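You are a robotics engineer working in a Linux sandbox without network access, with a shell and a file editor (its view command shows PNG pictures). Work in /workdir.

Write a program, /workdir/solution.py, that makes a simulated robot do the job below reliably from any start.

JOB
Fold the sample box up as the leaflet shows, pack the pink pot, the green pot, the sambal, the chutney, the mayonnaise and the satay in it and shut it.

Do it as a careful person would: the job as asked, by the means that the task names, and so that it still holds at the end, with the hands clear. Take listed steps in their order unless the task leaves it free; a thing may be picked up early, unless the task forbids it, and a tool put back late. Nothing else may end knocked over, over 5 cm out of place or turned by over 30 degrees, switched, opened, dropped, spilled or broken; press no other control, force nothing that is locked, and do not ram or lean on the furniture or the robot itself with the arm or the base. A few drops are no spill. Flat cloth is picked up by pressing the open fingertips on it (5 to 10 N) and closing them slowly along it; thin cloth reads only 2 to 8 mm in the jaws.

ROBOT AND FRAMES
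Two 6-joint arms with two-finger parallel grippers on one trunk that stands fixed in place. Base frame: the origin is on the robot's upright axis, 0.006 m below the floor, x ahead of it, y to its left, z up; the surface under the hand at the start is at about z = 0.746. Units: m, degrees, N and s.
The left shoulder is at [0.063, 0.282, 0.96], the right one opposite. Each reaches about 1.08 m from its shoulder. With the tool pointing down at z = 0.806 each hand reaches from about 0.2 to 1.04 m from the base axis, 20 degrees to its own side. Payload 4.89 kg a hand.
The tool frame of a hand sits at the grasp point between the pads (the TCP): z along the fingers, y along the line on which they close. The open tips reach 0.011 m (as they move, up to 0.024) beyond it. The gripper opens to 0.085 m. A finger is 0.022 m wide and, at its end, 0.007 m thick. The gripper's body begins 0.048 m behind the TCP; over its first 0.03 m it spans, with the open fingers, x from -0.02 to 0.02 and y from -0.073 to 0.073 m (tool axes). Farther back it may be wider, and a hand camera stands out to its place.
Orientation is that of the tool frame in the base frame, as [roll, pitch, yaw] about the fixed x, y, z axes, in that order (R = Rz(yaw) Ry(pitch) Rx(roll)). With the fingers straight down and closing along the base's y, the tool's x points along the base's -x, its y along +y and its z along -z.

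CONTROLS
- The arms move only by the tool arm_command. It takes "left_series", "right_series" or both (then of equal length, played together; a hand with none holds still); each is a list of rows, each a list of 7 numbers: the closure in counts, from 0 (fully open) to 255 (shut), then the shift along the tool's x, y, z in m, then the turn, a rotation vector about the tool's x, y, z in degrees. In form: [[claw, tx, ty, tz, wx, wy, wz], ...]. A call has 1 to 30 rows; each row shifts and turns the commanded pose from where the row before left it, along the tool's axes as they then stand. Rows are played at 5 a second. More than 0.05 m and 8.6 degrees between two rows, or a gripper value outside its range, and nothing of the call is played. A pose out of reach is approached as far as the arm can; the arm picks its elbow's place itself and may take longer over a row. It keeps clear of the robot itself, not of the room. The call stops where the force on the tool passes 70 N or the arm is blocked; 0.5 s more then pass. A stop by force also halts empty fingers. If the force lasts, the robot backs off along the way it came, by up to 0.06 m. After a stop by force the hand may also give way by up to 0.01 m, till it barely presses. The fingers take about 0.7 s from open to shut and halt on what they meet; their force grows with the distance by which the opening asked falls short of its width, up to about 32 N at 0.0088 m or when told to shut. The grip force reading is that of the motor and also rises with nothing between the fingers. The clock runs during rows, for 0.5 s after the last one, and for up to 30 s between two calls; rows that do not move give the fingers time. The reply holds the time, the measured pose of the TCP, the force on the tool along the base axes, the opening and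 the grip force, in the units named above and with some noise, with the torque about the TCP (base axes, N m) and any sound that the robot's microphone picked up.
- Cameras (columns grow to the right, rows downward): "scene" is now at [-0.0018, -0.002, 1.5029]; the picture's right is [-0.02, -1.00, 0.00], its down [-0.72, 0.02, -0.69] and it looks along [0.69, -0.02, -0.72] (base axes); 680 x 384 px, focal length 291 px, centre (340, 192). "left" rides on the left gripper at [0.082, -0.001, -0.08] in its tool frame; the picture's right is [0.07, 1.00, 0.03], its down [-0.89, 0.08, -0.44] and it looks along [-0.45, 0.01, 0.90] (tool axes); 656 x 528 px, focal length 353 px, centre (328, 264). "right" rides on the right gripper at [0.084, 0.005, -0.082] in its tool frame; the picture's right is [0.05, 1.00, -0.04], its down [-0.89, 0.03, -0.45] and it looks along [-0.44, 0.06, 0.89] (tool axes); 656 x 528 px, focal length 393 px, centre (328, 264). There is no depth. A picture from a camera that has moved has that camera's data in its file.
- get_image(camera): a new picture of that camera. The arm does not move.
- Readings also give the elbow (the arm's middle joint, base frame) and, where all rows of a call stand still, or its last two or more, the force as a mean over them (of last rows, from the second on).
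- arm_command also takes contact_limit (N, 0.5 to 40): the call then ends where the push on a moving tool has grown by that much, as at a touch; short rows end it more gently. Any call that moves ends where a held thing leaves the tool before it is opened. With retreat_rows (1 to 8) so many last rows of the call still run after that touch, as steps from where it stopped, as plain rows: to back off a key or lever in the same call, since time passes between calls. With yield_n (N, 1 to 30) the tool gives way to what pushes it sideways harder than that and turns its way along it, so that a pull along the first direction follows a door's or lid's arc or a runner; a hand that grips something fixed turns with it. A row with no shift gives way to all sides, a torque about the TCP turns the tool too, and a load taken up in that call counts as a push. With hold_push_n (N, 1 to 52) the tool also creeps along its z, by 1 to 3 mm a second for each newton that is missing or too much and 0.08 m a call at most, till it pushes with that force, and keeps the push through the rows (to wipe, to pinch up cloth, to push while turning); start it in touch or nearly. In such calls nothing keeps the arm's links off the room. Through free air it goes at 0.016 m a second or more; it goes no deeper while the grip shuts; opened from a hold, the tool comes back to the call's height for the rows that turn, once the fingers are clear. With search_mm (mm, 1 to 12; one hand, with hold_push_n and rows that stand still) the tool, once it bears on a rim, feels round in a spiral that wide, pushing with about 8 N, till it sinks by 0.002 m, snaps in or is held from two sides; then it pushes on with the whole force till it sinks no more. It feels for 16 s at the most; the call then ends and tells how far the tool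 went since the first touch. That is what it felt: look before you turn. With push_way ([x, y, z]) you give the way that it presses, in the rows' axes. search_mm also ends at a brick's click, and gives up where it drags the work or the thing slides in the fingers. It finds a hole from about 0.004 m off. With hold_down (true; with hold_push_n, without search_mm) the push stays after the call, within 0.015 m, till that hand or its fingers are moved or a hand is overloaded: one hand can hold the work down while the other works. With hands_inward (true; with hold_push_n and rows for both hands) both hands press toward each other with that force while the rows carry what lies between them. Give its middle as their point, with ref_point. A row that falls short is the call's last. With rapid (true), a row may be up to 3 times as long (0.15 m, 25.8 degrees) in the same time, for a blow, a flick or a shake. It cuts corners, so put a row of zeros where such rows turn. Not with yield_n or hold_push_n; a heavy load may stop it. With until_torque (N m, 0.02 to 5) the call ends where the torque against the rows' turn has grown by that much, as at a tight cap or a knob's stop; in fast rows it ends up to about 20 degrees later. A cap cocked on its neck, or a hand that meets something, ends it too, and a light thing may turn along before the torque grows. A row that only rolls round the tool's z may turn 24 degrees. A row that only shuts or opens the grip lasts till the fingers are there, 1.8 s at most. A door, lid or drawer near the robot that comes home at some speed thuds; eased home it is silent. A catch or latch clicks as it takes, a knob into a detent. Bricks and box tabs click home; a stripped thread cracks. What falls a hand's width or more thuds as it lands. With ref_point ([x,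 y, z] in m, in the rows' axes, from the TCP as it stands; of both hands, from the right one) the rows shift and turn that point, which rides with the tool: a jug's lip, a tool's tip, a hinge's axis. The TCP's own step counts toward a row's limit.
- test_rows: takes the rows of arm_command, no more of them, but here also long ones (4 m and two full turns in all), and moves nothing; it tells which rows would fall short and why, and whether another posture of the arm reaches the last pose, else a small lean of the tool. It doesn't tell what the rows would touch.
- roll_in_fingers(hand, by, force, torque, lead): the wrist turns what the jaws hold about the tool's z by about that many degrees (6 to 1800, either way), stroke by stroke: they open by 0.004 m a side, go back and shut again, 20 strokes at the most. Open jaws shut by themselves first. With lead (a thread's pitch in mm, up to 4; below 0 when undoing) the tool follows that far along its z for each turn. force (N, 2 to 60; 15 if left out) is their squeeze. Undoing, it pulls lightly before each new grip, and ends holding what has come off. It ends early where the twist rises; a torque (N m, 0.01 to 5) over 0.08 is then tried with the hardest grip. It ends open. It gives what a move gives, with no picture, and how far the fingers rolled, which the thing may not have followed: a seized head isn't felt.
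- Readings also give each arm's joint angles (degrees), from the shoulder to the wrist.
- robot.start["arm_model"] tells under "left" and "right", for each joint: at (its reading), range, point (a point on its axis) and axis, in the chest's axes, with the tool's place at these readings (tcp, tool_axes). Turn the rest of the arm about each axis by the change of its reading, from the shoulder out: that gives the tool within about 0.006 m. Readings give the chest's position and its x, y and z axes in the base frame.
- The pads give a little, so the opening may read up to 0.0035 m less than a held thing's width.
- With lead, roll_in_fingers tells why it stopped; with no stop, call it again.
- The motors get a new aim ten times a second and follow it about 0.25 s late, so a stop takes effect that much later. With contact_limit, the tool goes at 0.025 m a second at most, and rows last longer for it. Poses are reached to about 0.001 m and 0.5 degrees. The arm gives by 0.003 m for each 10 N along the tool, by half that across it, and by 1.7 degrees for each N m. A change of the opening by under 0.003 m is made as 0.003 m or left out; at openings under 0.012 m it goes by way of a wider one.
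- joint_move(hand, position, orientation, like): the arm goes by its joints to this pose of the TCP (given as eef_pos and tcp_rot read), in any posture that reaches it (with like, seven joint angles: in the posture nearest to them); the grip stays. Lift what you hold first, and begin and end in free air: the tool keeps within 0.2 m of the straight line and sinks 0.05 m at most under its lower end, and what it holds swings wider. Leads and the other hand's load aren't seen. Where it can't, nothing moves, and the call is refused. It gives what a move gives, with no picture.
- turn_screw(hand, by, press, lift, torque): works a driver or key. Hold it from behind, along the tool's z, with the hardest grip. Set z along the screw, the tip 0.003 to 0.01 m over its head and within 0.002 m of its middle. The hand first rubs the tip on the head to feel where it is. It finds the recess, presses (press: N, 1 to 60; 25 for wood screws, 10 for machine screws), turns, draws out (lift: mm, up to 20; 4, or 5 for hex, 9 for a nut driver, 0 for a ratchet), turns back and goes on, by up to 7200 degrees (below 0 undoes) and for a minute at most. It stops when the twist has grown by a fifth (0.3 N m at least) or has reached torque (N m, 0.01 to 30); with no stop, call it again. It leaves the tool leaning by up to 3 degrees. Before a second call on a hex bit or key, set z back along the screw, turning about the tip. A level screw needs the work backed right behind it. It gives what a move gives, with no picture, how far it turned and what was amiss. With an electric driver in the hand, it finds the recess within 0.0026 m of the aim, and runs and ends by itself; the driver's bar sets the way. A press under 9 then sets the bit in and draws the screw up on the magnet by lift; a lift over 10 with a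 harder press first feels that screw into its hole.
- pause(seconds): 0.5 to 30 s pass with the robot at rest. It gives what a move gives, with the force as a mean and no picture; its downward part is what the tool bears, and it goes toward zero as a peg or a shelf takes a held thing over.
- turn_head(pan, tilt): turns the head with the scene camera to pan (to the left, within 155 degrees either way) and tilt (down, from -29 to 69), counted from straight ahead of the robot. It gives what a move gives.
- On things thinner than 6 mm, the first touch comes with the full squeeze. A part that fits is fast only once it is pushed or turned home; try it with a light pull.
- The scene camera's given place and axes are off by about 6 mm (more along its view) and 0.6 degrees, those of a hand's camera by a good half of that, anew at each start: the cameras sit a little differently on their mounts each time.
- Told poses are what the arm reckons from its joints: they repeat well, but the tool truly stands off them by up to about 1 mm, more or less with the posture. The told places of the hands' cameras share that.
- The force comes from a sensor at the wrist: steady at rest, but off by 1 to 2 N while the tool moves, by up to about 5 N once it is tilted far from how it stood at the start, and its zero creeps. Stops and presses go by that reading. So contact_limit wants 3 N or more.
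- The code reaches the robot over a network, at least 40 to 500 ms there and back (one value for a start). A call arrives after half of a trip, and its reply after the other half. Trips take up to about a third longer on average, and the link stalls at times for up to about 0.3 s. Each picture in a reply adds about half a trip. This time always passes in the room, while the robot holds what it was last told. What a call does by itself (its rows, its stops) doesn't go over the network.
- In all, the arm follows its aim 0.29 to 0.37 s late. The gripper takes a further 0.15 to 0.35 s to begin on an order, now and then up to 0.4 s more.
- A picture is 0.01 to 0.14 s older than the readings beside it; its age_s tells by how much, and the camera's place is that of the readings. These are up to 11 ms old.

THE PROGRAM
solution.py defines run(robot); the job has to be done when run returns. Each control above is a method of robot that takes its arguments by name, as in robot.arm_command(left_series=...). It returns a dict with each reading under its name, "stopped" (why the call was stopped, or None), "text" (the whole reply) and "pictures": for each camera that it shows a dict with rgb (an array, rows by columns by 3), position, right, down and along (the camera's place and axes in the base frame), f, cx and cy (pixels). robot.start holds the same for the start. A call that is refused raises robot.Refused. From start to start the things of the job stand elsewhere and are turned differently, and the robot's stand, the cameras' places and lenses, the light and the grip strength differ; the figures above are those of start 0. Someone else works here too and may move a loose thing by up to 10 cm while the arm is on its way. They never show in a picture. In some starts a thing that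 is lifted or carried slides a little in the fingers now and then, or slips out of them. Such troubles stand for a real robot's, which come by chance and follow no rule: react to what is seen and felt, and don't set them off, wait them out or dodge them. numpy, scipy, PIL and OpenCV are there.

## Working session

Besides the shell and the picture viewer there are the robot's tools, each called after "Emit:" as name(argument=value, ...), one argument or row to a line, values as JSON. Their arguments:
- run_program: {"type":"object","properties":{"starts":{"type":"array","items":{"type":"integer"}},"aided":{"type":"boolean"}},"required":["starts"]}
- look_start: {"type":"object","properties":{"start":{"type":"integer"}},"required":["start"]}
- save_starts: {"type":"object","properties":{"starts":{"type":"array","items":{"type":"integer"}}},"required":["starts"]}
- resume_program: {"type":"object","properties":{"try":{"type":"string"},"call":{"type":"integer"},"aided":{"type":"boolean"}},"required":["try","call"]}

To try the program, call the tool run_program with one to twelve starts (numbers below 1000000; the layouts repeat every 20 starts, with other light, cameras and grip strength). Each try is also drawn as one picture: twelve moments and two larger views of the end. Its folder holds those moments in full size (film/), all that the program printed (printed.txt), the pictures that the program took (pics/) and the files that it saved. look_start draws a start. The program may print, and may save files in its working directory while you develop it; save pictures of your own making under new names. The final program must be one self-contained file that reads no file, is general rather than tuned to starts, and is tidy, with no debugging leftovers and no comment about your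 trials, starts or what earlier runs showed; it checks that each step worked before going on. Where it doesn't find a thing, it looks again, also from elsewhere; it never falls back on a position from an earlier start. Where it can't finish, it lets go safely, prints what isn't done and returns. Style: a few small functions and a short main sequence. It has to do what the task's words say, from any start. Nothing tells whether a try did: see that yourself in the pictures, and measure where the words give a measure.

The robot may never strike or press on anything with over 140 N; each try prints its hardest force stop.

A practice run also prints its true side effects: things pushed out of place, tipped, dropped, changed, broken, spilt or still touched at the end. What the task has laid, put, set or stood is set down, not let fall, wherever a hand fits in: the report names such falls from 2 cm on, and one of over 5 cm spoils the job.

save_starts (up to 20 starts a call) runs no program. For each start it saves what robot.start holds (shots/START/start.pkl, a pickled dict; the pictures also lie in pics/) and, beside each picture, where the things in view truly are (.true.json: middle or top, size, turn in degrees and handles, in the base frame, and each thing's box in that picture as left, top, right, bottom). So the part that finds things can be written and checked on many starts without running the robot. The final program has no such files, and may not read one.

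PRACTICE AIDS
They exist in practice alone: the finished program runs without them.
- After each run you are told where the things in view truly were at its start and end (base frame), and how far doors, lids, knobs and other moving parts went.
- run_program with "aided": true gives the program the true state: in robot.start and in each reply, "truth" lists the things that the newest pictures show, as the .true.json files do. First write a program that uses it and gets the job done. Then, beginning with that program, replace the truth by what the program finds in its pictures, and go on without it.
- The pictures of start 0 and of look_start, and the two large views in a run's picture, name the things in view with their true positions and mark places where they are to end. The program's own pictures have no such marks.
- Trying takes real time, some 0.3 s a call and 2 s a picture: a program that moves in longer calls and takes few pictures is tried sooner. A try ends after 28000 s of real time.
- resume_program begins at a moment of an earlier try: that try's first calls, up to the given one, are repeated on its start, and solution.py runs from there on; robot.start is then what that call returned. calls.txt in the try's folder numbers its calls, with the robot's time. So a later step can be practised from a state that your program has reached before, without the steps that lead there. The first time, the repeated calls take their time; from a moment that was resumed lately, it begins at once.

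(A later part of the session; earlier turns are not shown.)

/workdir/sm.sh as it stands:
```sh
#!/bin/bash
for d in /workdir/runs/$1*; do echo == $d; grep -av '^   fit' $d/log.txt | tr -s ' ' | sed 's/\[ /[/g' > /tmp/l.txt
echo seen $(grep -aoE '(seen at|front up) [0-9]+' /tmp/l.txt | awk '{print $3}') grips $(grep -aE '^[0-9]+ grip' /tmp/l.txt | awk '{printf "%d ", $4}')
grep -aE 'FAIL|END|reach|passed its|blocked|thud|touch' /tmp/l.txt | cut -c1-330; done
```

Emit:
run_program(
  starts=[1,2,4,6,7,8],
  aided=true,
)

```text
start 1: the program ran to its end; ended at 774 s after 267 calls; force stops 0; side effects: none; picture: runs/050_start1/film.png
truly, at the start (base frame, m): sample box middle [0.548, 0.305, 0.749], turned 32.0 degrees; pink pot middle [0.768, -0.058, 0.763], turned -50.0 degrees; sample box inside top [0.547, 0.306, 0.75], turned 32.0 degrees; green pot middle [0.606, 0.079, 0.763], turned -143.0 degrees; sambal middle [0.614, -0.043, 0.763], turned -32.0 degrees; chutney middle [0.896, -0.05, 0.763], turned 132.0 degrees; mayonnaise middle [0.696, 0.078, 0.763], turned -81.0 degrees; satay middle [0.46, 0.068, 0.763], turned -149.0 degrees; sample box back wall middle [0.494, 0.392, 0.749], turned to -0.0 degrees (shut 90.0, open 0.0); sample box left back ear middle [0.389, 0.327, 0.749], turned to 0.0 degrees (shut 90.0, open 0.0); sample box lid middle [0.442, 0.476, 0.749], turned to 0.0 degrees (shut 90.0, open 0.0); sample box left side middle [0.443, 0.24, 0.749], turned to 0.0 degrees (shut 90.0, open 0.0); sample box right back ear middle [0.599, 0.456, 0.749], turned to 0.0 degrees (shut 90.0, open 0.0); sample box right side middle [0.653, 0.369, 0.749], turned to 0.0 degrees (shut 90.0, open 0.0); sample box left lid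 wing middle [0.344, 0.419, 0.749], turned to 0.0 degrees (shut 90.0, open 0.0); sample box right lid wing middle [0.537, 0.538, 0.749], turned to 0.0 degrees (shut 90.0, open 0.0)
truly, at the end (base frame, m): sample box middle [0.574, 0.325, 0.749], turned 4.0 degrees; pink pot middle [0.768, -0.058, 0.763], turned -50.0 degrees; sample box inside top [0.574, 0.327, 0.75], turned 4.0 degrees; green pot middle [0.606, 0.079, 0.763], turned -143.0 degrees; sambal middle [0.614, -0.043, 0.763], turned -32.0 degrees; chutney middle [0.896, -0.05, 0.763], turned 132.0 degrees; mayonnaise middle [0.696, 0.078, 0.763], turned -81.0 degrees; satay middle [0.46, 0.068, 0.763], turned -149.0 degrees; sample box left back ear middle [0.49, 0.399, 0.772], turned to 89.4 degrees (shut 90.0, open 0.0); sample box left side middle [0.471, 0.319, 0.77], turned to 85.5 degrees (shut 90.0, open 0.0); sample box left lid wing middle [0.448, 0.522, 0.749], turned to 0.0 degrees (shut 90.0, open 0.0); sample box back wall middle [0.568, 0.428, 0.749], turned to -0.0 degrees (shut 90.0, open 0.0); sample box inner wall middle [0.579, 0.24, 0.793], turned to 60.5 degrees (shut 90.0, open 0.0); sample box lid middle [0.561, 0.526, 0.749], turned to 0.0 degrees (shut 90.0, open 0.0); sample box right back ear middle [0.648, 0.408, 0.772], turned to 89.8 degrees (shut 90.0, open 0.0); sample box wall top middle [0.58, 0.218, 0.786], turned to 55.4 degrees (shut 90.0, open 0.0)
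truly, parts that move: sample box back wall turns from 90 (shut) to 0 (open) degrees: -0 at the start, -0.1 to 2 on the way, -0 at the end; sample box left back ear turns from 90 (shut) to 0 (open) degrees: 0 at the start, -13.6 to 153.5 on the way, 89.4 at the end; sample box lid turns from 90 (shut) to 0 (open) degrees: 0 at the start, 0 to 0 on the way, 0 at the end; sample box left side turns from 90 (shut) to 0 (open) degrees: 0 at the start, 0 to 140.8 on the way, 85.5 at the end; sample box right back ear turns from 90 (shut) to 0 (open) degrees: 0 at the start, -9.6 to 155.6 on the way, 89.8 at the end; sample box right side turns from 90 (shut) to 0 (open) degrees: 0 at the start, 0 to 138.9 on the way, 85.4 at the end; sample box left lid wing turns from 90 (shut) to 0 (open) degrees: 0 at the start, 0 to 0 on the way, 0 at the end; sample box right lid wing turns from 90 (shut) to 0 (open) degrees: 0 at the start, 0 to 0 on the way, 0 at the end
lock the front wall: the front wall's tabs did not click home
lock the front wall: the front wall's tabs did not click home
lock the front wall: the front wall's tabs did not click home
lock the front wall: the front wall's tabs did not click home
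Not done: lock the front wall, slide the box nearer, fold the back wall, fold up a lid flap, fold up a lid flap, fold up a lid flap, set the box on its floor, press the front wall home, pack a pot, pack a pot, pack a pot, pack a pot, pack a pot, pack a pot, count the pots, shut the lid

start 2: the program ran to its end; ended at 669 s after 265 calls; force stops 0; side effects: none; picture: runs/050_start2/film.png
truly, at the start (base frame, m): sample box middle [0.681, 0.31, 0.739], turned 27.0 degrees; pink pot middle [0.518, 0.046, 0.753], turned -111.0 degrees; sample box inside top [0.68, 0.312, 0.74], turned 27.0 degrees; green pot middle [0.801, -0.045, 0.753], turned -139.0 degrees; sambal middle [0.676, -0.072, 0.753], turned -158.0 degrees; chutney middle [0.905, -0.015, 0.753], turned 4.0 degrees; mayonnaise middle [0.561, -0.082, 0.753], turned -81.0 degrees; satay middle [0.704, 0.046, 0.753], turned 36.0 degrees; top rail middle [0.7, -0.147, 0.743], turned 1.0 degrees; top rail middle [0.701, -0.198, 0.743], turned 0.0 degrees; sample box back wall middle [0.633, 0.402, 0.739], turned to -0.0 degrees (shut 90.0, open 0.0); sample box right back ear middle [0.743, 0.458, 0.739], turned to 0.0 degrees (shut 90.0, open 0.0); sample box lid middle [0.589, 0.489, 0.739], turned to 0.0 degrees (shut 90.0, open 0.0); sample box right lid wing middle [0.688, 0.543, 0.739], turned to 0.0 degrees (shut 90.0, open 0.0); rack frame middle [0.67, -0.39, 0.765], turned -93.0 degrees; sample box right side middle [0.79, 0.366, 0.739], turned to 0.0 degrees (shut 90.0, open 0.0)
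truly, at the end (base frame, m): sample box middle [0.565, 0.299, 0.739], turned 5.0 degrees; pink pot middle [0.518, 0.046, 0.753], turned -111.0 degrees; sample box inside top [0.565, 0.301, 0.74], turned 5.0 degrees; green pot middle [0.801, -0.045, 0.753], turned -139.0 degrees; sambal middle [0.676, -0.072, 0.753], turned -158.0 degrees; chutney middle [0.905, -0.015, 0.753], turned 4.0 degrees; mayonnaise middle [0.561, -0.082, 0.753], turned -81.0 degrees; satay middle [0.704, 0.046, 0.753], turned 36.0 degrees; sample box left back ear middle [0.48, 0.371, 0.762], turned to 89.3 degrees (shut 90.0, open 0.0); sample box left side middle [0.462, 0.29, 0.76], turned to 84.6 degrees (shut 90.0, open 0.0); sample box left lid wing middle [0.435, 0.493, 0.739], turned to 0.0 degrees (shut 90.0, open 0.0); sample box back wall middle [0.557, 0.402, 0.739], turned to 0.0 degrees (shut 90.0, open 0.0); sample box lid middle [0.549, 0.499, 0.739], turned to -0.0 degrees (shut 90.0, open 0.0); sample box right back ear middle [0.638, 0.383, 0.762], turned to 89.7 degrees (shut 90.0, open 0.0); sample box left front ear middle [0.495, 0.211, 0.763], turned to 82.7 degrees (shut 90.0, open 0.0); sample box inner wall middle [0.572, 0.213, 0.784], turned to 60.7 degrees (shut 90.0, open 0.0)
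truly, parts that move: sample box back wall turns from 90 (shut) to 0 (open) degrees: -0 at the start, -0 to 0.8 on the way, 0 at the end; sample box right back ear turns from 90 (shut) to 0 (open) degrees: 0 at the start, -8.7 to 155 on the way, 89.7 at the end; sample box lid turns from 90 (shut) to 0 (open) degrees: 0 at the start, 0 to 0 on the way, -0 at the end; sample box right lid wing turns from 90 (shut) to 0 (open) degrees: 0 at the start, 0 to 0 on the way, 0 at the end; sample box right side turns from 90 (shut) to 0 (open) degrees: 0 at the start, 0 to 138.6 on the way, 84.3 at the end; sample box left lid wing turns from 90 (shut) to 0 (open) degrees: 0 at the start, 0 to 0 on the way, 0 at the end; sample box left back ear turns from 90 (shut) to 0 (open) degrees: 0 at the start, -12.2 to 154 on the way, 89.3 at the end; sample box lid flap turns from 90 (shut) to 0 (open) degrees: 0 at the start, 0 to 0 on the way, 0 at the end
lock the front wall: the front wall's tabs did not click home
lock the front wall: the front wall's tabs did not click home
lock the front wall: the front wall's tabs did not click home
lock the front wall: the front wall's tabs did not click home
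Not done: lock the front wall, slide the box nearer, fold the back wall, fold up a lid flap, fold up a lid flap, fold up a lid flap, set the box on its floor, press the front wall home, pack a pot, pack a pot, pack a pot, pack a pot, pack a pot, pack a pot, count the pots, shut the lid

start 4: the program ran to its end; ended at 1004 s after 443 calls; force stops 0; side effects: pot chutney broken; picture: runs/050_start4/film.png
truly, at the start (base frame, m): sample box middle [0.602, 0.163, 0.751], turned 19.0 degrees; pink pot middle [0.63, -0.042, 0.765], turned 127.0 degrees; sample box inside top [0.601, 0.164, 0.753], turned 19.0 degrees; green pot middle [0.729, -0.132, 0.765], turned 140.0 degrees; sambal middle [0.62, -0.158, 0.765], turned 112.0 degrees; chutney middle [0.753, -0.066, 0.765], turned -78.0 degrees; mayonnaise middle [0.447, -0.023, 0.765], turned 29.0 degrees; satay middle [0.821, -0.192, 0.765], turned -104.0 degrees; peg cap middle [0.763, -0.382, 0.758], turned 101.0 degrees; top rail middle [0.647, -0.295, 0.756], turned -6.0 degrees; peg cap middle [0.719, -0.441, 0.758], turned 93.0 degrees; top rail middle [0.633, -0.227, 0.756], turned -8.0 degrees; sample box left side middle [0.485, 0.122, 0.751], turned to 0.0 degrees (shut 90.0, open 0.0); sample box left back ear middle [0.452, 0.219, 0.751], turned to 0.0 degrees (shut 90.0, open 0.0); sample box back wall middle [0.568, 0.26, 0.751], turned to -0.0 degrees (shut 90.0, open 0.0); rack frame middle [0.576, -0.486, 0.778], turned -87.0 degrees
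truly, at the end (base frame, m): sample box middle [0.579, 0.131, 0.751], turned 4.0 degrees; pink pot middle [0.517, 0.16, 0.768], turned 132.0 degrees; sample box inside top [0.578, 0.133, 0.753], turned 4.0 degrees; green pot middle [0.643, 0.102, 0.768], turned 145.0 degrees; sambal middle [0.582, 0.097, 0.768], turned 117.0 degrees; chutney middle [0.578, 0.164, 0.768], turned -74.0 degrees; mayonnaise middle [0.523, 0.093, 0.768], turned 34.0 degrees; satay middle [0.637, 0.169, 0.768], turned -99.0 degrees; sample box left lid wing middle [0.477, 0.189, 0.855], turned to 92.2 degrees (shut 90.0, open 0.0); sample box lid flap middle [0.575, 0.171, 0.926], turned to 81.9 degrees (shut 90.0, open 0.0); sample box lid middle [0.572, 0.213, 0.858], turned to 56.8 degrees (shut 90.0, open 0.0); rack frame middle [0.576, -0.486, 0.778], turned -87.0 degrees; sample box left back ear middle [0.495, 0.204, 0.773], turned to 88.3 degrees (shut 90.0, open 0.0); sample box back wall middle [0.571, 0.225, 0.769], turned to 52.6 degrees (shut 90.0, open 0.0); top rail middle [0.647, -0.295, 0.756], turned -6.0 degrees; top rail middle [0.633, -0.227, 0.756], turned -8.0 degrees
truly, parts that move: sample box left side turns from 90 (shut) to 0 (open) degrees: 0 at the start, 0 to 137.7 on the way, 89.4 at the end; sample box left back ear turns from 90 (shut) to 0 (open) degrees: 0 at the start, -7 to 155.2 on the way, 88.3 at the end; sample box back wall turns from 90 (shut) to 0 (open) degrees: -0 at the start, -0.1 to 90.9 on the way, 52.6 at the end; sample box lid flap turns from 90 (shut) to 0 (open) degrees: 0 at the start, 0 to 138.3 on the way, 81.9 at the end; sample box left lid wing turns from 90 (shut) to 0 (open) degrees: 0 at the start, 0 to 155.6 on the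 way, 92.2 at the end; sample box lid turns from 90 (shut) to 0 (open) degrees: 0 at the start, -0.6 to 92.4 on the way, 56.8 at the end; sample box right lid wing turns from 90 (shut) to 0 (open) degrees: 0 at the start, 0 to 157.1 on the way, 92.9 at the end; sample box right side turns from 90 (shut) to 0 (open) degrees: 0 at the start, 0 to 139.6 on the way, 89.1 at the end

start 6: the program ran to its end; ended at 772 s after 267 calls; force stops 0; side effects: none; picture: runs/050_start6/film.png
truly, at the start (base frame, m): sample box middle [0.562, 0.142, 0.738], turned 9.0 degrees; pink pot middle [0.85, -0.188, 0.752], turned -179.0 degrees; sample box inside top [0.562, 0.143, 0.74], turned 9.0 degrees; green pot middle [0.699, -0.069, 0.752], turned 122.0 degrees; sambal middle [0.752, -0.162, 0.752], turned -129.0 degrees; chutney middle [0.535, -0.246, 0.752], turned -116.0 degrees; mayonnaise middle [0.626, -0.18, 0.752], turned -173.0 degrees; satay middle [0.494, -0.097, 0.752], turned 84.0 degrees; sample box back wall middle [0.546, 0.243, 0.738], turned to -0.0 degrees (shut 90.0, open 0.0); sample box left back ear middle [0.424, 0.223, 0.738], turned to 0.0 degrees (shut 90.0, open 0.0); sample box left side middle [0.441, 0.122, 0.738], turned to 0.0 degrees (shut 90.0, open 0.0); sample box lid middle [0.53, 0.34, 0.738], turned to 0.0 degrees (shut 90.0, open 0.0); top rail middle [0.662, -0.293, 0.743], turned 7.0 degrees; sample box left lid wing middle [0.418, 0.325, 0.738], turned to 0.0 degrees (shut 90.0, open 0.0); sample box right back ear middle [0.667, 0.262, 0.738], turned to 0.0 degrees (shut 90.0, open 0.0); sample box right side middle [0.684, 0.161, 0.738], turned to 0.0 degrees (shut 90.0, open 0.0)
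truly, at the end (base frame, m): sample box middle [0.577, 0.174, 0.739], turned 4.0 degrees; pink pot middle [0.85, -0.188, 0.752], turned -179.0 degrees; sample box inside top [0.577, 0.176, 0.74], turned 4.0 degrees; green pot middle [0.699, -0.069, 0.752], turned 122.0 degrees; sambal middle [0.752, -0.162, 0.752], turned -129.0 degrees; chutney middle [0.535, -0.246, 0.752], turned -116.0 degrees; mayonnaise middle [0.626, -0.18, 0.752], turned -173.0 degrees; satay middle [0.494, -0.097, 0.752], turned 84.0 degrees; sample box left lid wing middle [0.45, 0.37, 0.739], turned to 0.0 degrees (shut 90.0, open 0.0); sample box lid flap middle [0.556, 0.469, 0.738], turned to 0.0 degrees (shut 90.0, open 0.0); sample box left back ear middle [0.492, 0.247, 0.762], turned to 89.2 degrees (shut 90.0, open 0.0); sample box lid middle [0.563, 0.375, 0.739], turned to -0.0 degrees (shut 90.0, open 0.0); sample box back wall middle [0.57, 0.277, 0.739], turned to 0.0 degrees (shut 90.0, open 0.0); sample box left side middle [0.474, 0.167, 0.76], turned to 84.0 degrees (shut 90.0, open 0.0); rack frame middle [0.649, -0.555, 0.765], turned -88.0 degrees; sample box right back ear middle [0.651, 0.258, 0.762], turned to 90.2 degrees (shut 90.0, open 0.0)
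truly, parts that move: sample box back wall turns from 90 (shut) to 0 (open) degrees: -0 at the start, -0 to 1.3 on the way, 0 at the end; sample box left back ear turns from 90 (shut) to 0 (open) degrees: 0 at the start, -14.4 to 152.8 on the way, 89.2 at the end; sample box left side turns from 90 (shut) to 0 (open) degrees: 0 at the start, 0 to 141.3 on the way, 84 at the end; sample box lid turns from 90 (shut) to 0 (open) degrees: 0 at the start, 0 to 0 on the way, -0 at the end; sample box left lid wing turns from 90 (shut) to 0 (open) degrees: 0 at the start, 0 to 0 on the way, 0 at the end; sample box right back ear turns from 90 (shut) to 0 (open) degrees: 0 at the start, -6.9 to 155.5 on the way, 90.2 at the end; sample box right side turns from 90 (shut) to 0 (open) degrees: 0 at the start, 0 to 137.7 on the way, 83.9 at the end; sample box front wall turns from 90 (shut) to 0 (open) degrees: -0 at the start, -0 to 92.2 on the way, 52.5 at the end
lock the front wall: the front wall's tabs did not click home
lock the front wall: the front wall's tabs did not click home
lock the front wall: the front wall's tabs did not click home
lock the front wall: the front wall's tabs did not click home
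Not done: lock the front wall, slide the box nearer, fold the back wall, fold up a lid flap, fold up a lid flap, fold up a lid flap, set the box on its floor, press the front wall home, pack a pot, pack a pot, pack a pot, pack a pot, pack a pot, pack a pot, count the pots, shut the lid

start 7: the program ran to its end; ended at 1030 s after 439 calls; force stops 0; side effects: none; picture: runs/050_start7/film.png
truly, at the start (base frame, m): sample box middle [0.503, 0.216, 0.736], turned 22.0 degrees; pink pot middle [0.573, -0.024, 0.749], turned -4.0 degrees; sample box inside top [0.503, 0.218, 0.737], turned 22.0 degrees; green pot middle [0.368, -0.088, 0.749], turned 44.0 degrees; sambal middle [0.475, -0.086, 0.749], turned 111.0 degrees; chutney middle [0.724, -0.104, 0.749], turned 112.0 degrees; mayonnaise middle [0.41, 0.003, 0.749], turned -140.0 degrees; satay middle [0.67, 0.008, 0.749], turned -29.0 degrees; sample box right back ear middle [0.578, 0.358, 0.736], turned to 0.0 degrees (shut 90.0, open 0.0); sample box right side middle [0.617, 0.263, 0.736], turned to 0.0 degrees (shut 90.0, open 0.0); top rail middle [0.622, -0.178, 0.74], turned 1.0 degrees; top rail middle [0.629, -0.232, 0.74], turned -3.0 degrees; sample box back wall middle [0.464, 0.311, 0.736], turned to -0.0 degrees (shut 90.0, open 0.0); sample box right lid wing middle [0.53, 0.448, 0.736], turned to 0.0 degrees (shut 90.0, open 0.0); peg cap middle [0.748, -0.315, 0.742], turned 95.0 degrees; sample box right front ear middle [0.657, 0.166, 0.736], turned to -0.0 degrees (shut 90.0, open 0.0)
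truly, at the end (base frame, m): sample box inside top [0.578, 0.181, 0.737], turned 4.0 degrees; sample box left back ear middle [0.496, 0.253, 0.757], turned to 89.5 degrees (shut 90.0, open 0.0); rack frame middle [0.605, -0.413, 0.762], turned -89.0 degrees; sample box back wall middle [0.573, 0.261, 0.757], turned to 89.7 degrees (shut 90.0, open 0.0); sample box left lid wing middle [0.481, 0.176, 0.759], turned to 92.6 degrees (shut 90.0, open 0.0); sample box left side middle [0.476, 0.173, 0.757], turned to 89.4 degrees (shut 90.0, open 0.0); sample box lid middle [0.577, 0.185, 0.776], turned to 92.6 degrees (shut 90.0, open 0.0); top rail middle [0.629, -0.232, 0.74], turned -3.0 degrees
truly, parts that move: sample box right back ear turns from 90 (shut) to 0 (open) degrees: 0 at the start, -9.6 to 155.2 on the way, 89.5 at the end; sample box right side turns from 90 (shut) to 0 (open) degrees: 0 at the start, 0 to 138.9 on the way, 89.3 at the end; sample box back wall turns from 90 (shut) to 0 (open) degrees: -0 at the start, -0.1 to 91.6 on the way, 89.7 at the end; sample box right lid wing turns from 90 (shut) to 0 (open) degrees: 0 at the start, 0 to 154.2 on the way, 91.5 at the end; sample box right front ear turns from 90 (shut) to 0 (open) degrees: -0 at the start, -9.6 to 140.7 on the way, 89.5 at the end; sample box lid turns from 90 (shut) to 0 (open) degrees: 0 at the start, -0.4 to 92.6 on the way, 92.6 at the end; sample box front wall turns from 90 (shut) to 0 (open) degrees: -0 at the start, -0 to 92.6 on the way, 89.3 at the end; sample box lid flap turns from 90 (shut) to 0 (open) degrees: 0 at the start, 0 to 131.2 on the way, 87.6 at the end

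start 8: the program ran to its end; ended at 1239 s after 446 calls; force stops 0; side effects: none; picture: runs/050_start8/film.png
truly, at the start (base frame, m): sample box middle [0.718, 0.069, 0.751], turned 11.0 degrees; pink pot middle [0.635, -0.137, 0.765], turned 96.0 degrees; sample box inside top [0.718, 0.07, 0.753], turned 11.0 degrees; green pot middle [0.881, -0.25, 0.765], turned -13.0 degrees; sambal middle [0.593, -0.283, 0.765], turned -121.0 degrees; chutney middle [0.701, -0.252, 0.765], turned -84.0 degrees; mayonnaise middle [0.727, -0.172, 0.765], turned -108.0 degrees; satay middle [0.512, -0.211, 0.765], turned -118.0 degrees; top rail middle [0.691, -0.433, 0.756], turned -6.0 degrees; top rail middle [0.711, -0.38, 0.756], turned -7.0 degrees; sample box left back ear middle [0.578, 0.146, 0.751], turned to 0.0 degrees (shut 90.0, open 0.0); sample box left lid wing middle [0.567, 0.247, 0.751], turned to 0.0 degrees (shut 90.0, open 0.0); sample box left side middle [0.597, 0.045, 0.751], turned to 0.0 degrees (shut 90.0, open 0.0); sample box back wall middle [0.698, 0.17, 0.751], turned to -0.0 degrees (shut 90.0, open 0.0); rack frame middle [0.653, -0.614, 0.778], turned -96.0 degrees; sample box lid middle [0.679, 0.266, 0.751], turned to 0.0 degrees (shut 90.0, open 0.0)
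truly, at the end (base frame, m): sample box middle [0.577, 0.113, 0.751], turned 4.0 degrees; sample box back wall middle [0.57, 0.195, 0.773], turned to 86.9 degrees (shut 90.0, open 0.0); top rail middle [0.691, -0.433, 0.756], turned -6.0 degrees; top rail middle [0.711, -0.38, 0.756], turned -7.0 degrees; rack frame middle [0.653, -0.614, 0.778], turned -96.0 degrees; sample box left lid wing middle [0.481, 0.109, 0.78], turned to 94.4 degrees (shut 90.0, open 0.0); sample box lid middle [0.576, 0.12, 0.796], turned to 91.5 degrees (shut 90.0, open 0.0); sample box left side middle [0.475, 0.105, 0.773], turned to 89.4 degrees (shut 90.0, open 0.0)
truly, parts that move: sample box left back ear turns from 90 (shut) to 0 (open) degrees: 0 at the start, -8.5 to 151.7 on the way, 89.3 at the end; sample box left lid wing turns from 90 (shut) to 0 (open) degrees: 0 at the start, 0 to 158.5 on the way, 94.4 at the end; sample box left side turns from 90 (shut) to 0 (open) degrees: 0 at the start, 0 to 138.4 on the way, 89.4 at the end; sample box back wall turns from 90 (shut) to 0 (open) degrees: -0 at the start, -0.1 to 91.4 on the way, 86.9 at the end; sample box lid turns from 90 (shut) to 0 (open) degrees: 0 at the start, -0.5 to 92.3 on the way, 91.5 at the end; sample box lid flap turns from 90 (shut) to 0 (open) degrees: 0 at the start, 0 to 132.4 on the way, 87.6 at the end; sample box front wall turns from 90 (shut) to 0 (open) degrees: -0 at the start, -0 to 92.3 on the way, 89.3 at the end; sample box right side turns from 90 (shut) to 0 (open) degrees: 0 at the start, 0 to 138.7 on the way, 89.4 at the end
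```

```bash
cd /workdir; ./sm.sh 050
```

```text
== /workdir/runs/050_start1
seen 84 83 90 100 80 78 53 grips
59 == sight_in_the_right_hand e[0 -1 0] right hand out of reach, approached as far as the arm can: row 8 (row 8: joint 3 at its end (1 is at the shoulder); short by 0.004 m and 1.0 degrees)
188 FAIL lock_the_front_wall: the front wall's tabs did not click home l[1 49 7] w0.0 F[0 -3 44] r[55 -78 55] w0.0 F[0 0 -1] e[-1 -2 0] FW=52 IW=61 RFE=84 RS=85
213 FAIL lock_the_front_wall: the front wall's tabs did not click home l[3 51 7] w0.0 F[0 -2 39] r[55 -78 55] w0.0 F[0 0 -1] e[0 -1 0] FW=52 IW=61 RFE=84 RS=86
238 FAIL lock_the_front_wall: the front wall's tabs did not click home l[1 49 7] w0.0 F[0 0 41] r[56 -79 54] w0.0 F[-1 0 -1] e[0 -2 0] FW=52 IW=61 RFE=84 RS=86
263 FAIL lock_the_front_wall: the front wall's tabs did not click home l[1 50 7] w0.0 F[0 -2 39] r[55 -79 54] w0.0 F[0 0 -1] e[0 -2 0] FW=52 IW=61 RFE=84 RS=86
END BW=0 FW=52 IW=61 LBE=90 LFE=91 LS=90 RBE=90 RFE=84 RS=86 WT=56 [169.0, -396.0, 16.0] [16.0, -249.0, 16.0] [16.0, -372.0, 16.0] [297.0, -397.0, 16.0] [106.0, -256.0, 16.0] [-130.0, -251.0, 16.0]
== /workdir/runs/050_start2
seen 83 83 90 90 80 78 50 grips
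186 FAIL lock_the_front_wall: the front wall's tabs did not click home l[0 50 7] w0.0 F[-1 -2 39] r[55 -78 55] w0.0 F[0 0 0] e[-1 -2 0] FW=51 IW=61 RFE=84 RS=85
211 FAIL lock_the_front_wall: the front wall's tabs did not click home l[2 50 7] w0.0 F[-1 0 39] r[55 -78 53] w0.0 F[0 0 0] e[0 -2 0] FW=51 IW=61 RFE=84 RS=84
236 FAIL lock_the_front_wall: the front wall's tabs did not click home l[2 51 7] w0.0 F[0 0 36] r[54 -79 51] w0.0 F[0 0 0] e[-1 -1 0] FW=51 IW=61 RFE=84 RS=85
261 FAIL lock_the_front_wall: the front wall's tabs did not click home l[3 51 7] w0.0 F[-1 0 39] r[55 -80 49] w0.0 F[0 0 0] e[0 -2 0] FW=51 IW=63 RFE=85 RS=86
END FW=51 IW=63 LBE=89 LFE=94 LS=90 RBE=90 RFE=85 RS=86 WT=55 [-69.0, -250.0, 16.0] [206.0, -364.0, 16.0] [79.0, -380.0, 16.0] [312.0, -342.0, 16.0] [-37.0, -381.0, 16.0] [116.0, -265.0, 16.0]
== /workdir/runs/050_start4
seen 82 83 92 90 78 74 52 39 84 95 94 90 grips 21 22 43 44 27 21
END BW=90 FW=91 IW=88 LBE=89 LFE=90 LLW=92 LS=88 L=57 LF=82 RBE=88 RFE=90 RLW=93 RS=89 WT=91 [-58.0, 36.0, 18.0] [64.0, -32.0, 18.0] [2.0, -33.0, 18.0] [3.0, 34.0, 18.0] [-57.0, -31.0, 18.0] [62.0, 36.0, 18.0]
== /workdir/runs/050_start6
seen 84 83 90 90 80 76 54 grips
188 FAIL lock_the_front_wall: the front wall's tabs did not click home l[3 51 7] w0.0 F[-2 -2 41] r[53 -77 55] w0.0 F[0 0 0] e[0 -2 0] FW=52 IW=61 RFE=83 RS=84 WT=52
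213 FAIL lock_the_front_wall: the front wall's tabs did not click home l[3 52 8] w0.0 F[0 -1 38] r[54 -77 54] w0.0 F[0 0 0] e[0 -2 0] FW=52 IW=61 RFE=83 RS=84 WT=53
238 FAIL lock_the_front_wall: the front wall's tabs did not click home l[1 52 7] w0.0 F[1 -2 38] r[54 -77 54] w0.0 F[0 0 0] e[0 -2 0] FW=52 IW=61 RFE=83 RS=84 WT=52
263 FAIL lock_the_front_wall: the front wall's tabs did not click home l[3 51 7] w0.0 F[-1 -1 41] r[54 -77 54] w0.0 F[0 0 0] e[0 -2 0] FW=52 IW=61 RFE=83 RS=84 WT=52
END BW=0 FW=52 IW=61 LBE=89 LFE=88 LS=90 RBE=90 RFE=83 RS=84 WT=52 [246.0, -382.0, 15.0] [104.0, -253.0, 15.0] [151.0, -349.0, 15.0] [-72.0, -418.0, 15.0] [24.0, -358.0, 15.0] [-102.0, -266.0, 15.0]
== /workdir/runs/050_start7
seen 84 82 90 90 78 78 56 40 79 95 92 89 grips 34 18 35 28 19 37
END BW=90 FW=90 IW=88 LBE=90 LFE=90 LLW=93 LS=89 L=92 LF=88 RBE=88 RFE=90 RLW=92 RS=89 WT=90 [60.0, -31.0, 18.0] [-59.0, -30.0, 18.0] [-0.0, -30.0, 18.0] [-2.0, 34.0, 18.0] [-59.0, 37.0, 18.0] [62.0, 35.0, 18.0]
== /workdir/runs/050_start8
seen 83 83 88 104 80 78 52 39 80 96 95 89 grips 19 24 30 18 29 23
END BW=90 FW=89 IW=88 LBE=89 LFE=90 LLW=94 LS=88 L=92 LF=88 RBE=90 RFE=90 RLW=94 RS=90 WT=91 [-61.0, 35.0, 18.0] [60.0, 34.0, 18.0] [1.0, -31.0, 18.0] [59.0, -32.0, 18.0] [-1.0, 34.0, 18.0] [-61.0, -30.0, 18.0]
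```

```bash
cd /workdir && ls && wc -l src/* && cat src/10_motion.py
```

```text
cal_test.py
dev.py
ed.py
ik.py
lg.sh
lib.py
mk.sh
mont.py
ortho.py
pics
runs
shots
sm.sh
solution.py
src
src_v1
src_v2
start0
t_ang.py
t_ear.py
t_layout.py
t_pots.py
v
  177 src/10_motion.py
  198 src/20_see.py
  350 src/30_fold.py
  259 src/40_steps.py
   53 src/80_dev.py
 1037 total
"""Fold the sample box, pack the six pots and shut the lid.

Lengths are in mm and angles in degrees. The box frame has its origin on the table under the
middle of the box's floor, y toward the lid and z up.
"""
import re

import cv2
import numpy as np
from scipy import ndimage
from scipy.optimize import least_squares
from scipy.spatial.distance import cdist
from scipy.spatial.transform import Rotation

X, Y, Z = np.eye(3)
TABLE = 746  # rough height of the table, till it has been touched


class Failure(Exception):
    """A step did not work."""


def check(condition, trouble):
    if not condition:
        raise Failure(trouble)


def vec(*values):
    return np.array(values, float)


def sin(degrees):
    return np.sin(np.radians(degrees))


def cos(degrees):
    return np.cos(np.radians(degrees))


def turn(vector):
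    return Rotation.from_rotvec(vector, degrees=True).as_matrix()


# ---------------------------------------------------------------- moving

def pose(tip, lean=(0, 0), spin=0, width=0):
    """A hand pose: the point between the fingertips, the way the wrist leans from upright,
    the spin about the fingers (0: camera toward -x, closing along y) and the opening."""
    return vec(*tip, *lean[:2], spin, width)


def tool_axes(p):
    return turn(vec(-p[4], p[3], 0)) @ turn(p[5] * Z) @ np.diag([-1, 1, -1])


def tip_reach(width):
    """How far the fingertips stand beyond the TCP."""
    return 24.3 - 0.97 * (56.93 - np.sqrt(57.15 ** 2 - (width / 2 - 5) ** 2))


def pad_pose(tip, outward, lean, spin, width):
    """The pose that puts the tip of the pad on the outward side at this point."""
    p = pose(tip, lean, spin, width)
    across = tool_axes(p)[:, 1]
    p[:3] -= np.sign(across @ outward) * across * width / 2
    return p


class Frame:
    """A place and a turn on the table."""

    def __init__(self, origin, yaw):
        self.origin, self.yaw = vec(*origin), yaw

    def to_base(self, points):
        return self.origin + np.asarray(points) @ turn(self.yaw * Z).T

    def from_base(self, points):
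        return (np.asarray(points) - self.origin) @ turn(self.yaw * Z)

    def place(self, p):
        return pose(self.to_base(p[:3]), turn(self.yaw * Z)[:2, :2] @ p[3:5], p[5] + self.yaw, p[6])


class Hand:
    """One arm with its gripper and camera."""

    def __init__(self, robot, name):
        self.robot, self.name, self.reply = robot, name, robot.start
        self.shoulder = 1000 * vec(*robot.start["arm_model"][name]["point"][0])
        self.mount, self.clicks, self.loaded, self.trouble, self.other = np.zeros(7), 0, False, "", None
        self.aim = self.measured()

    def read(self, what):
        return np.array(self.reply[f"{self.name}_{what}"], float)

    def tcp(self):
        axes = Rotation.from_euler("xyz", self.read("tcp_rot"), degrees=True).as_matrix()
        return 1000 * self.read("eef_pos"), axes

    def width(self):
        return np.clip(1000 * self.read("width"), 0, 85)

    def measured(self):
        (tcp, axes), width = self.tcp(), self.width()
        way = -axes[:2, 2]
        lean = way / max(np.hypot(*way), 1e-9) * np.degrees(np.arccos(min(1, -axes[2, 2])))
        rest = turn(vec(lean[1], -lean[0], 0)) @ -axes[:, 0]
        spin = np.degrees(np.arctan2(rest[1], rest[0]))
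        return pose(tcp + axes[:, 2] * tip_reach(width), lean, spin, width)

    def move(self, *poses, step=35, **options):
        """Goes through the poses (base frame) in rows of at most step mm. Returns whether it got there."""
        path = [self.aim]
        for p in poses:
            change = p - path[-1]
            rows = max(1, np.linalg.norm(change[:3]) / step, np.linalg.norm(change[3:6]) / min(step, 7))
            path += list(np.linspace(path[-1], p, int(np.ceil(rows)) + 1)[1:])
        path = path[1:]
        while path:
            part = path[:30]
            self.play(part, **options)
            if "held thing" in self.trouble and not self.loaded:  # only card that gave way
                part = part[:max(1, int(re.search(r"row (\d+)", self.trouble)[1]) - 1)]
            elif self.trouble:
                self.loaded &= "held thing" not in self.trouble
                return False
            path = path[len(part):]
        return True

    def play(self, poses, **options):
        """One call. A stop leaves both arms where they stand, so the other hand takes up its aim again."""
        rows = [row_between(a, b) for a, b in zip([self.aim] + poses, poses)]
        reply = self.reply = self.other.reply = self.robot.arm_command(**{f"{self.name}_series": rows}, **options)
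        self.clicks += "".join(re.findall("heard:.*", reply["text"])).count("click")
        self.trouble = reply["stopped"] or ("out of reach" if "out of reach" in reply["text"] else "")
        self.aim = poses[-1].copy()
        if self.trouble:
            self.aim[:6] = self.measured()[:6]
        if reply["stopped"]:
            wanted = self.other.aim.copy()
            self.other.aim[:6] = self.other.measured()[:6]
            if np.linalg.norm((wanted - self.other.aim)[:3]) > 5:
                self.other.move(wanted, step=4)

    def must(self, *poses, **options):
        check(self.move(*poses, **options), f"the {self.name} hand did not get there: {self.trouble}")

    def shift(self, by, **options):
        return self.move(self.aim + pose(by), **options)

    def grip(self, width, rows=4):
        """Sets the opening while the fingertips keep their height; returns the opening read."""
        self.move(*[vec(*self.aim[:6], width)] * rows)
        return self.width()

    def wait(self, seconds):
        self.reply = self.robot.pause(seconds=seconds)

    def look(self):
        return View(self.robot.get_image(camera=self.name)["pictures"][self.name], self)


def row_between(a, b):
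    axes_a, axes_b = tool_axes(a), tool_axes(b)
    shift = b[:3] - axes_b[:, 2] * tip_reach(b[6]) - a[:3] + axes_a[:, 2] * tip_reach(a[6])
    twist = Rotation.from_matrix(axes_a.T @ axes_b).as_rotvec(degrees=True)
    return [float(v) for v in (np.clip(255 - 3 * b[6], 0, 255), *(shift @ axes_a / 1000), *twist)]


def gaze(target, distance, lean=(0, 0), spin=0):
    """The pose from which the hand's camera has the target in the part of its view that the fingers leave free."""
    p = pose(target, lean, spin, 60)
    p[:3] -= tool_axes(p) @ vec(82 - distance * sin(16), 0, distance * cos(16) - 100)
    return p
```

```bash
cd /workdir && cat src/20_see.py
```

```text
# ---------------------------------------------------------------- seeing

class View:
    """A picture with its camera. A hand's camera is corrected by its mount: shift, turn and edge bias."""

    def __init__(self, picture, hand=None):
        self.rgb = np.asarray(picture["rgb"], np.float32)
        self.told_place = 1000 * vec(*picture["position"])
        self.told_axes = np.column_stack([picture[k] for k in ("right", "down", "along")])
        self.focal, self.centre = picture["f"], vec(picture["cx"], picture["cy"]) - 0.5
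        self.mount = hand.mount if hand else np.zeros(7)

    def place(self):
        return self.told_place + self.told_axes @ self.mount[:3]

    def project(self, points):
        local = (points - self.place()) @ self.told_axes @ turn(self.mount[3:6])
        return self.centre + self.focal * local[..., :2] / np.maximum(local[..., 2:], 1)

    def colours(self, pixels):
        """Colours at these pixels, NaN outside the picture."""
        at = np.moveaxis(pixels[..., ::-1], -1, 0)
        return np.stack([ndimage.map_coordinates(self.rgb[..., c], at, order=1, cval=np.nan) for c in range(3)], -1)

    def plan(self, middle, half, cell):
        """A level square around the middle as seen from straight above, and its points."""
        steps = np.arange(-half, half, cell)
        points = middle + steps[:, None, None] * X + steps[:, None] * Y
        return self.colours(self.project(points)), points


def warmth(rgb):
    """High on brown card and low on the grey table, whatever the light."""
    return np.log((rgb[..., 0] + 8) / (rgb[..., 2] + 8))


def edge_points(z, *lines):
    """Points with outward normals along level, counter-clockwise lines of card edges and their mirror images."""
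    edges = []
    for line in lines:
        for a, b in zip(line, line[1:]):
            a, length = vec(*a, z), np.linalg.norm(np.subtract(b, a))
            way = (vec(*b, z) - a) / length
            edges += [[*a + s * way, *np.cross(way, Z)] for s in np.arange(3, length - 2.9, 3)]
    return np.vstack([edges, np.multiply(edges, (-1, 1, 1, -1, 1, 1))])


FRONT_EDGES = edge_points(3, [(0, -173.3), (38, -173.3), (39.5, -176.5), (72, -176.5), (73.5, -173.3),
                              (96, -173.3), (98.7, -142)])
SIDE_EDGES = edge_points(3, [(105, -135.2), (133, -135.2), (143, -114), (143, -79), (144.7, -78), (144.7, 78),
                             (143, 79), (143, 108), (132.6, 128.3), (118, 128.3)])
WING_EDGES = edge_points(3, [(123, 149), (132.7, 170), (132.7, 257), (102, 269)])
LID_EDGES = np.vstack([WING_EDGES, edge_points(3, [(91, 283), (81, 312.1), (0, 312.1)])])
BLANK_EDGES = np.vstack([FRONT_EDGES, SIDE_EDGES, LID_EDGES])
RIM_SIDES = edge_points(45, [(102.6, -75), (102.6, 75)])
RIM_EDGES = np.vstack([RIM_SIDES, edge_points(45, [(0, -83), (100, -83)])])
POT_HEIGHT, POT_RADIUS = 30, 26


def spot_box(view, edges, middle, half, yaws):
    """The rough frame in which these edges best match the borders of card around the middle."""
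    cell, size = 4, 90
    rgb, points = view.plan(middle + edges[0, 2] * Z, half + cell * size, cell)
    slope = np.nan_to_num(np.stack(np.gradient(ndimage.gaussian_filter(warmth(rgb), 1.2, truncate=2)), -1))
    slope = np.float32(slope / np.sqrt((slope ** 2).sum(-1, keepdims=True) + 0.005))
    best = (-np.inf, None)
    for yaw in yaws:
        shape = np.zeros((2 * size + 1, 2 * size + 1, 2), np.float32)
        i, j, _ = np.rint(turn(yaw * Z) @ edges[:, :3].T / cell).astype(int) + size
        shape[i, j] = -(edges[:, 3:] @ turn(yaw * Z).T)[:, :2]
        score = cv2.matchTemplate(slope, shape, cv2.TM_CCORR) / (shape ** 2).sum()
        i, j = np.unravel_index(score.argmax(), score.shape)
        if score[i, j] > best[0]:
            best = score[i, j], Frame((*points[i + size, j + size, :2], middle[2]), yaw)
    return best[1]


def across_edges(view, points, along, outward):
    """The pixels of edge points and the unit steps in the picture that cross the edge outward."""
    pixels = view.project(points)
    way = (view.project(points + along) - pixels)[..., ::-1] * (1, -1)
    way *= np.sign(((view.project(points + outward) - pixels) * way).sum(-1, keepdims=True))
    return pixels, way / np.maximum(np.linalg.norm(way, axis=-1, keepdims=True), 1e-9)


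def find_edges(view, box, edges, reach):
    """Seeks the step from card to table within reach pixels of each edge point.
    Returns the points that were found, their pixels and the directions searched."""
    points, outward = box.to_base(edges[:, :3]), box.to_base(edges[:, 3:]) - box.origin
    pixels, way = across_edges(view, points, np.cross(Z, outward), outward)
    steps, each = np.arange(-reach - 5, reach + 5.1, 0.5), np.arange(len(edges))
    strip = pixels[:, None] + steps[:, None] * way[:, None]
    rgb = np.mean([view.colours(strip + s * way[:, None, ::-1] * (1, -1)) for s in (-1.5, 0, 1.5)], 0)
    good, rgb = np.isfinite(rgb).all((1, 2)), np.nan_to_num(rgb)
    smooth = ndimage.uniform_filter1d(rgb, 7, axis=1)
    drop = warmth(smooth[:, 4:-16]) - warmth(smooth[:, 16:-4])
    slope = -ndimage.gaussian_filter1d(rgb @ vec(1.3, 0, -1), 2, axis=1, order=1)
    at = (slope[:, 10:-10] * np.clip(drop, 0, 0.3)).argmax(1) + 10
    low, top, high = (slope[each, at + k] for k in (-1, 0, 1))
    found = steps[at] + np.clip(0.25 * (high - low) / np.maximum(2 * top - low - high, 1e-6), -0.5, 0.5)
    good &= (drop[each, at - 10] > 0.2) & (top > 1)
    good &= ((view.place() - points) * outward).sum(1) < 20              # the cut face is out of sight
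    good &= smooth[each, at + 6, 2] > 0.55 * smooth[each, at - 6, 2]     # table beyond it, not a black finger
    return edges[good], (pixels + found[:, None] * way)[good], way[good]


def misfit(views, box, found):
    return np.concatenate([((view.project(box.to_base(edges[:, :3])) - pixels) * way).sum(1) + view.mount[6]
                           for view, (edges, pixels, way) in zip(views, found)])


def fit_box(views, box, edges, calibrate=False):
    """Fits the box's frame, and if asked the camera's mount, to the edges. None if too few agree with it."""
    mount = views[0].mount[:7 * calibrate]

    def trial(x):
        mount[:] = x[3:]
        return Frame((*x[:2], box.origin[2]), x[2])

    x = prior = vec(*box.origin[:2], box.yaw, *mount)
    spread = vec(20, 20, 10, 3, 3, 3, 0.4, 0.4, 0.4, 1)[:len(x)]
    for reach in (16, 8, 4, 3):
        found = [find_edges(view, trial(x), edges, reach) for view in views]
        x = least_squares(lambda x: np.r_[misfit(views, trial(x), found), (x - prior) / spread],
                          x, loss="cauchy", f_scale=reach / 5).x
    normals = np.vstack([f[0] for f in found])[abs(misfit(views, trial(x), found)) < 1.5, 3:5]
    support = (1 + (normals ** 2).sum(0) / len(views)) / (1 + (edges[:, 3:5] ** 2).sum(0))
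    LOG("   fit", x, support)  #DEV
    return trial(x) if support.min() > 0.2 else None


def outline_match(view, box, lines, outward):
    """Which of these lines of points (box frame) is seen as the border of card against the table; else the first."""
    points = box.to_base(lines)
    pixels, way = across_edges(view, points, points[:, 1:2] - points[:, :1], box.to_base(outward) - box.origin)
    inside, outside = (np.array([view.colours(pixels + s * k * way) for k in (1, 2, 4)]) for s in (-1, 1))
    drop = np.nan_to_num(warmth(inside) - warmth(outside)).mean(0) * (outside[2, ..., 2] > 0.7 * inside[2, ..., 2])
    LOG("   fit outline", drop.mean(1).argmax(), drop.mean(1).max().round(2))  #DEV
    return np.maximum(drop.mean(1), 0.14).argmax()


def panel_angle(view, box, panel):
    """How far a panel that is hinged on a level crease stands up, by its free edge."""
    return outline_match(view, box, [panel.edge(angle)[:, :3] for angle in range(116)], panel.outward)


def ear_angle(view, box, panel, end):
    """How far an ear of a standing side is folded in, by the dark flutes in its top edge."""
    grey = np.log(view.rgb.mean(-1) + 20)
    flutes = ndimage.gaussian_filter(ndimage.grey_closing(grey, 7) - grey, 1)
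    angles, scores = np.arange(0, 111, 2), []
    for lean in range(58, 93):
        inward = cos(lean) * Z - sin(lean) * panel.outward
        corner = panel.point(lean, 41.5) * (1, 0, 1) + 78.3 * end * Y + 1.5 * inward
        ways = np.outer(cos(angles), end * Y) + np.outer(sin(angles), inward)
        pixels = view.project(box.to_base(corner + ways[:, None] * np.arange(8, 32)[:, None]))
        scores.append(np.sqrt(ndimage.map_coordinates(flutes, [pixels[..., 1], pixels[..., 0]], order=1)).mean(1))
    LOG('   fit ear', np.max(scores).round(2))  #DEV
    return angles[np.max(scores, 0, initial=0.3).argmax()]


def slopes(image, blur, faint):
    """The image's gradient, cut to length 1 where it is well over faint."""
    slope = np.nan_to_num(np.stack(np.gradient(ndimage.gaussian_filter(image, blur, truncate=2)), -1))
    return np.float32(slope / np.sqrt((slope ** 2).sum(-1, keepdims=True) + faint ** 2))


def find_pots(view, middle, half, cell=1.5):
    """Middles of the pots' lids, best first: each shows a white disc, the label or the whole lid."""
    size = int(30 / cell)
    rgb, points = view.plan(middle + POT_HEIGHT * Z, half + 30, cell)
    slope = slopes(np.log(rgb.min(-1) + 10), 1, 0.02 * cell)
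    offsets = np.moveaxis(np.mgrid[-size:size + 1, -size:size + 1], 0, -1) * cell
    distance = np.linalg.norm(offsets, axis=-1, keepdims=True) + 1e-6
    rings = [np.exp(-((distance - radius) / cell) ** 2) for radius in np.arange(15, 27.1, cell / 2)]
    score = np.max([cv2.matchTemplate(slope, np.float32(-offsets / distance * ring / ring.sum()), cv2.TM_CCORR)
                    for ring in rings], 0)
    peaks = (score == ndimage.maximum_filter(score, 2 * size)) & (score > 0.88)
    return points[size:-size, size:-size][peaks][np.argsort(-score[peaks])]


def find_leaflet(view, table):
    """The frame of the leaflet's foot, a long straight step from table to white; x points away from the robot."""
    cell, size = 4, 53
    rgb, points = view.plan(vec(850, 200, table), 420, cell)
    slope, best = slopes(np.log(rgb.min(-1) + 10), 1.5, 0.04), (0.4, None)
    for yaw in range(-30, 31):
        shape = np.zeros((2 * size + 1, 2 * size + 1, 2), np.float32)
        i, j, _ = np.rint(np.outer(turn(yaw * Z)[:, 1], np.arange(-52, 53))).astype(int) + size
        shape[i, j] = cos(yaw), sin(yaw)
        score = cv2.matchTemplate(slope, shape, cv2.TM_CCORR) / (shape ** 2).sum()
        i, j = np.unravel_index(score.argmax(), score.shape)
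        if score[i, j] > best[0]:
            best = score[i, j], Frame(points[i + size, j + size], yaw)
    return best[1]
```

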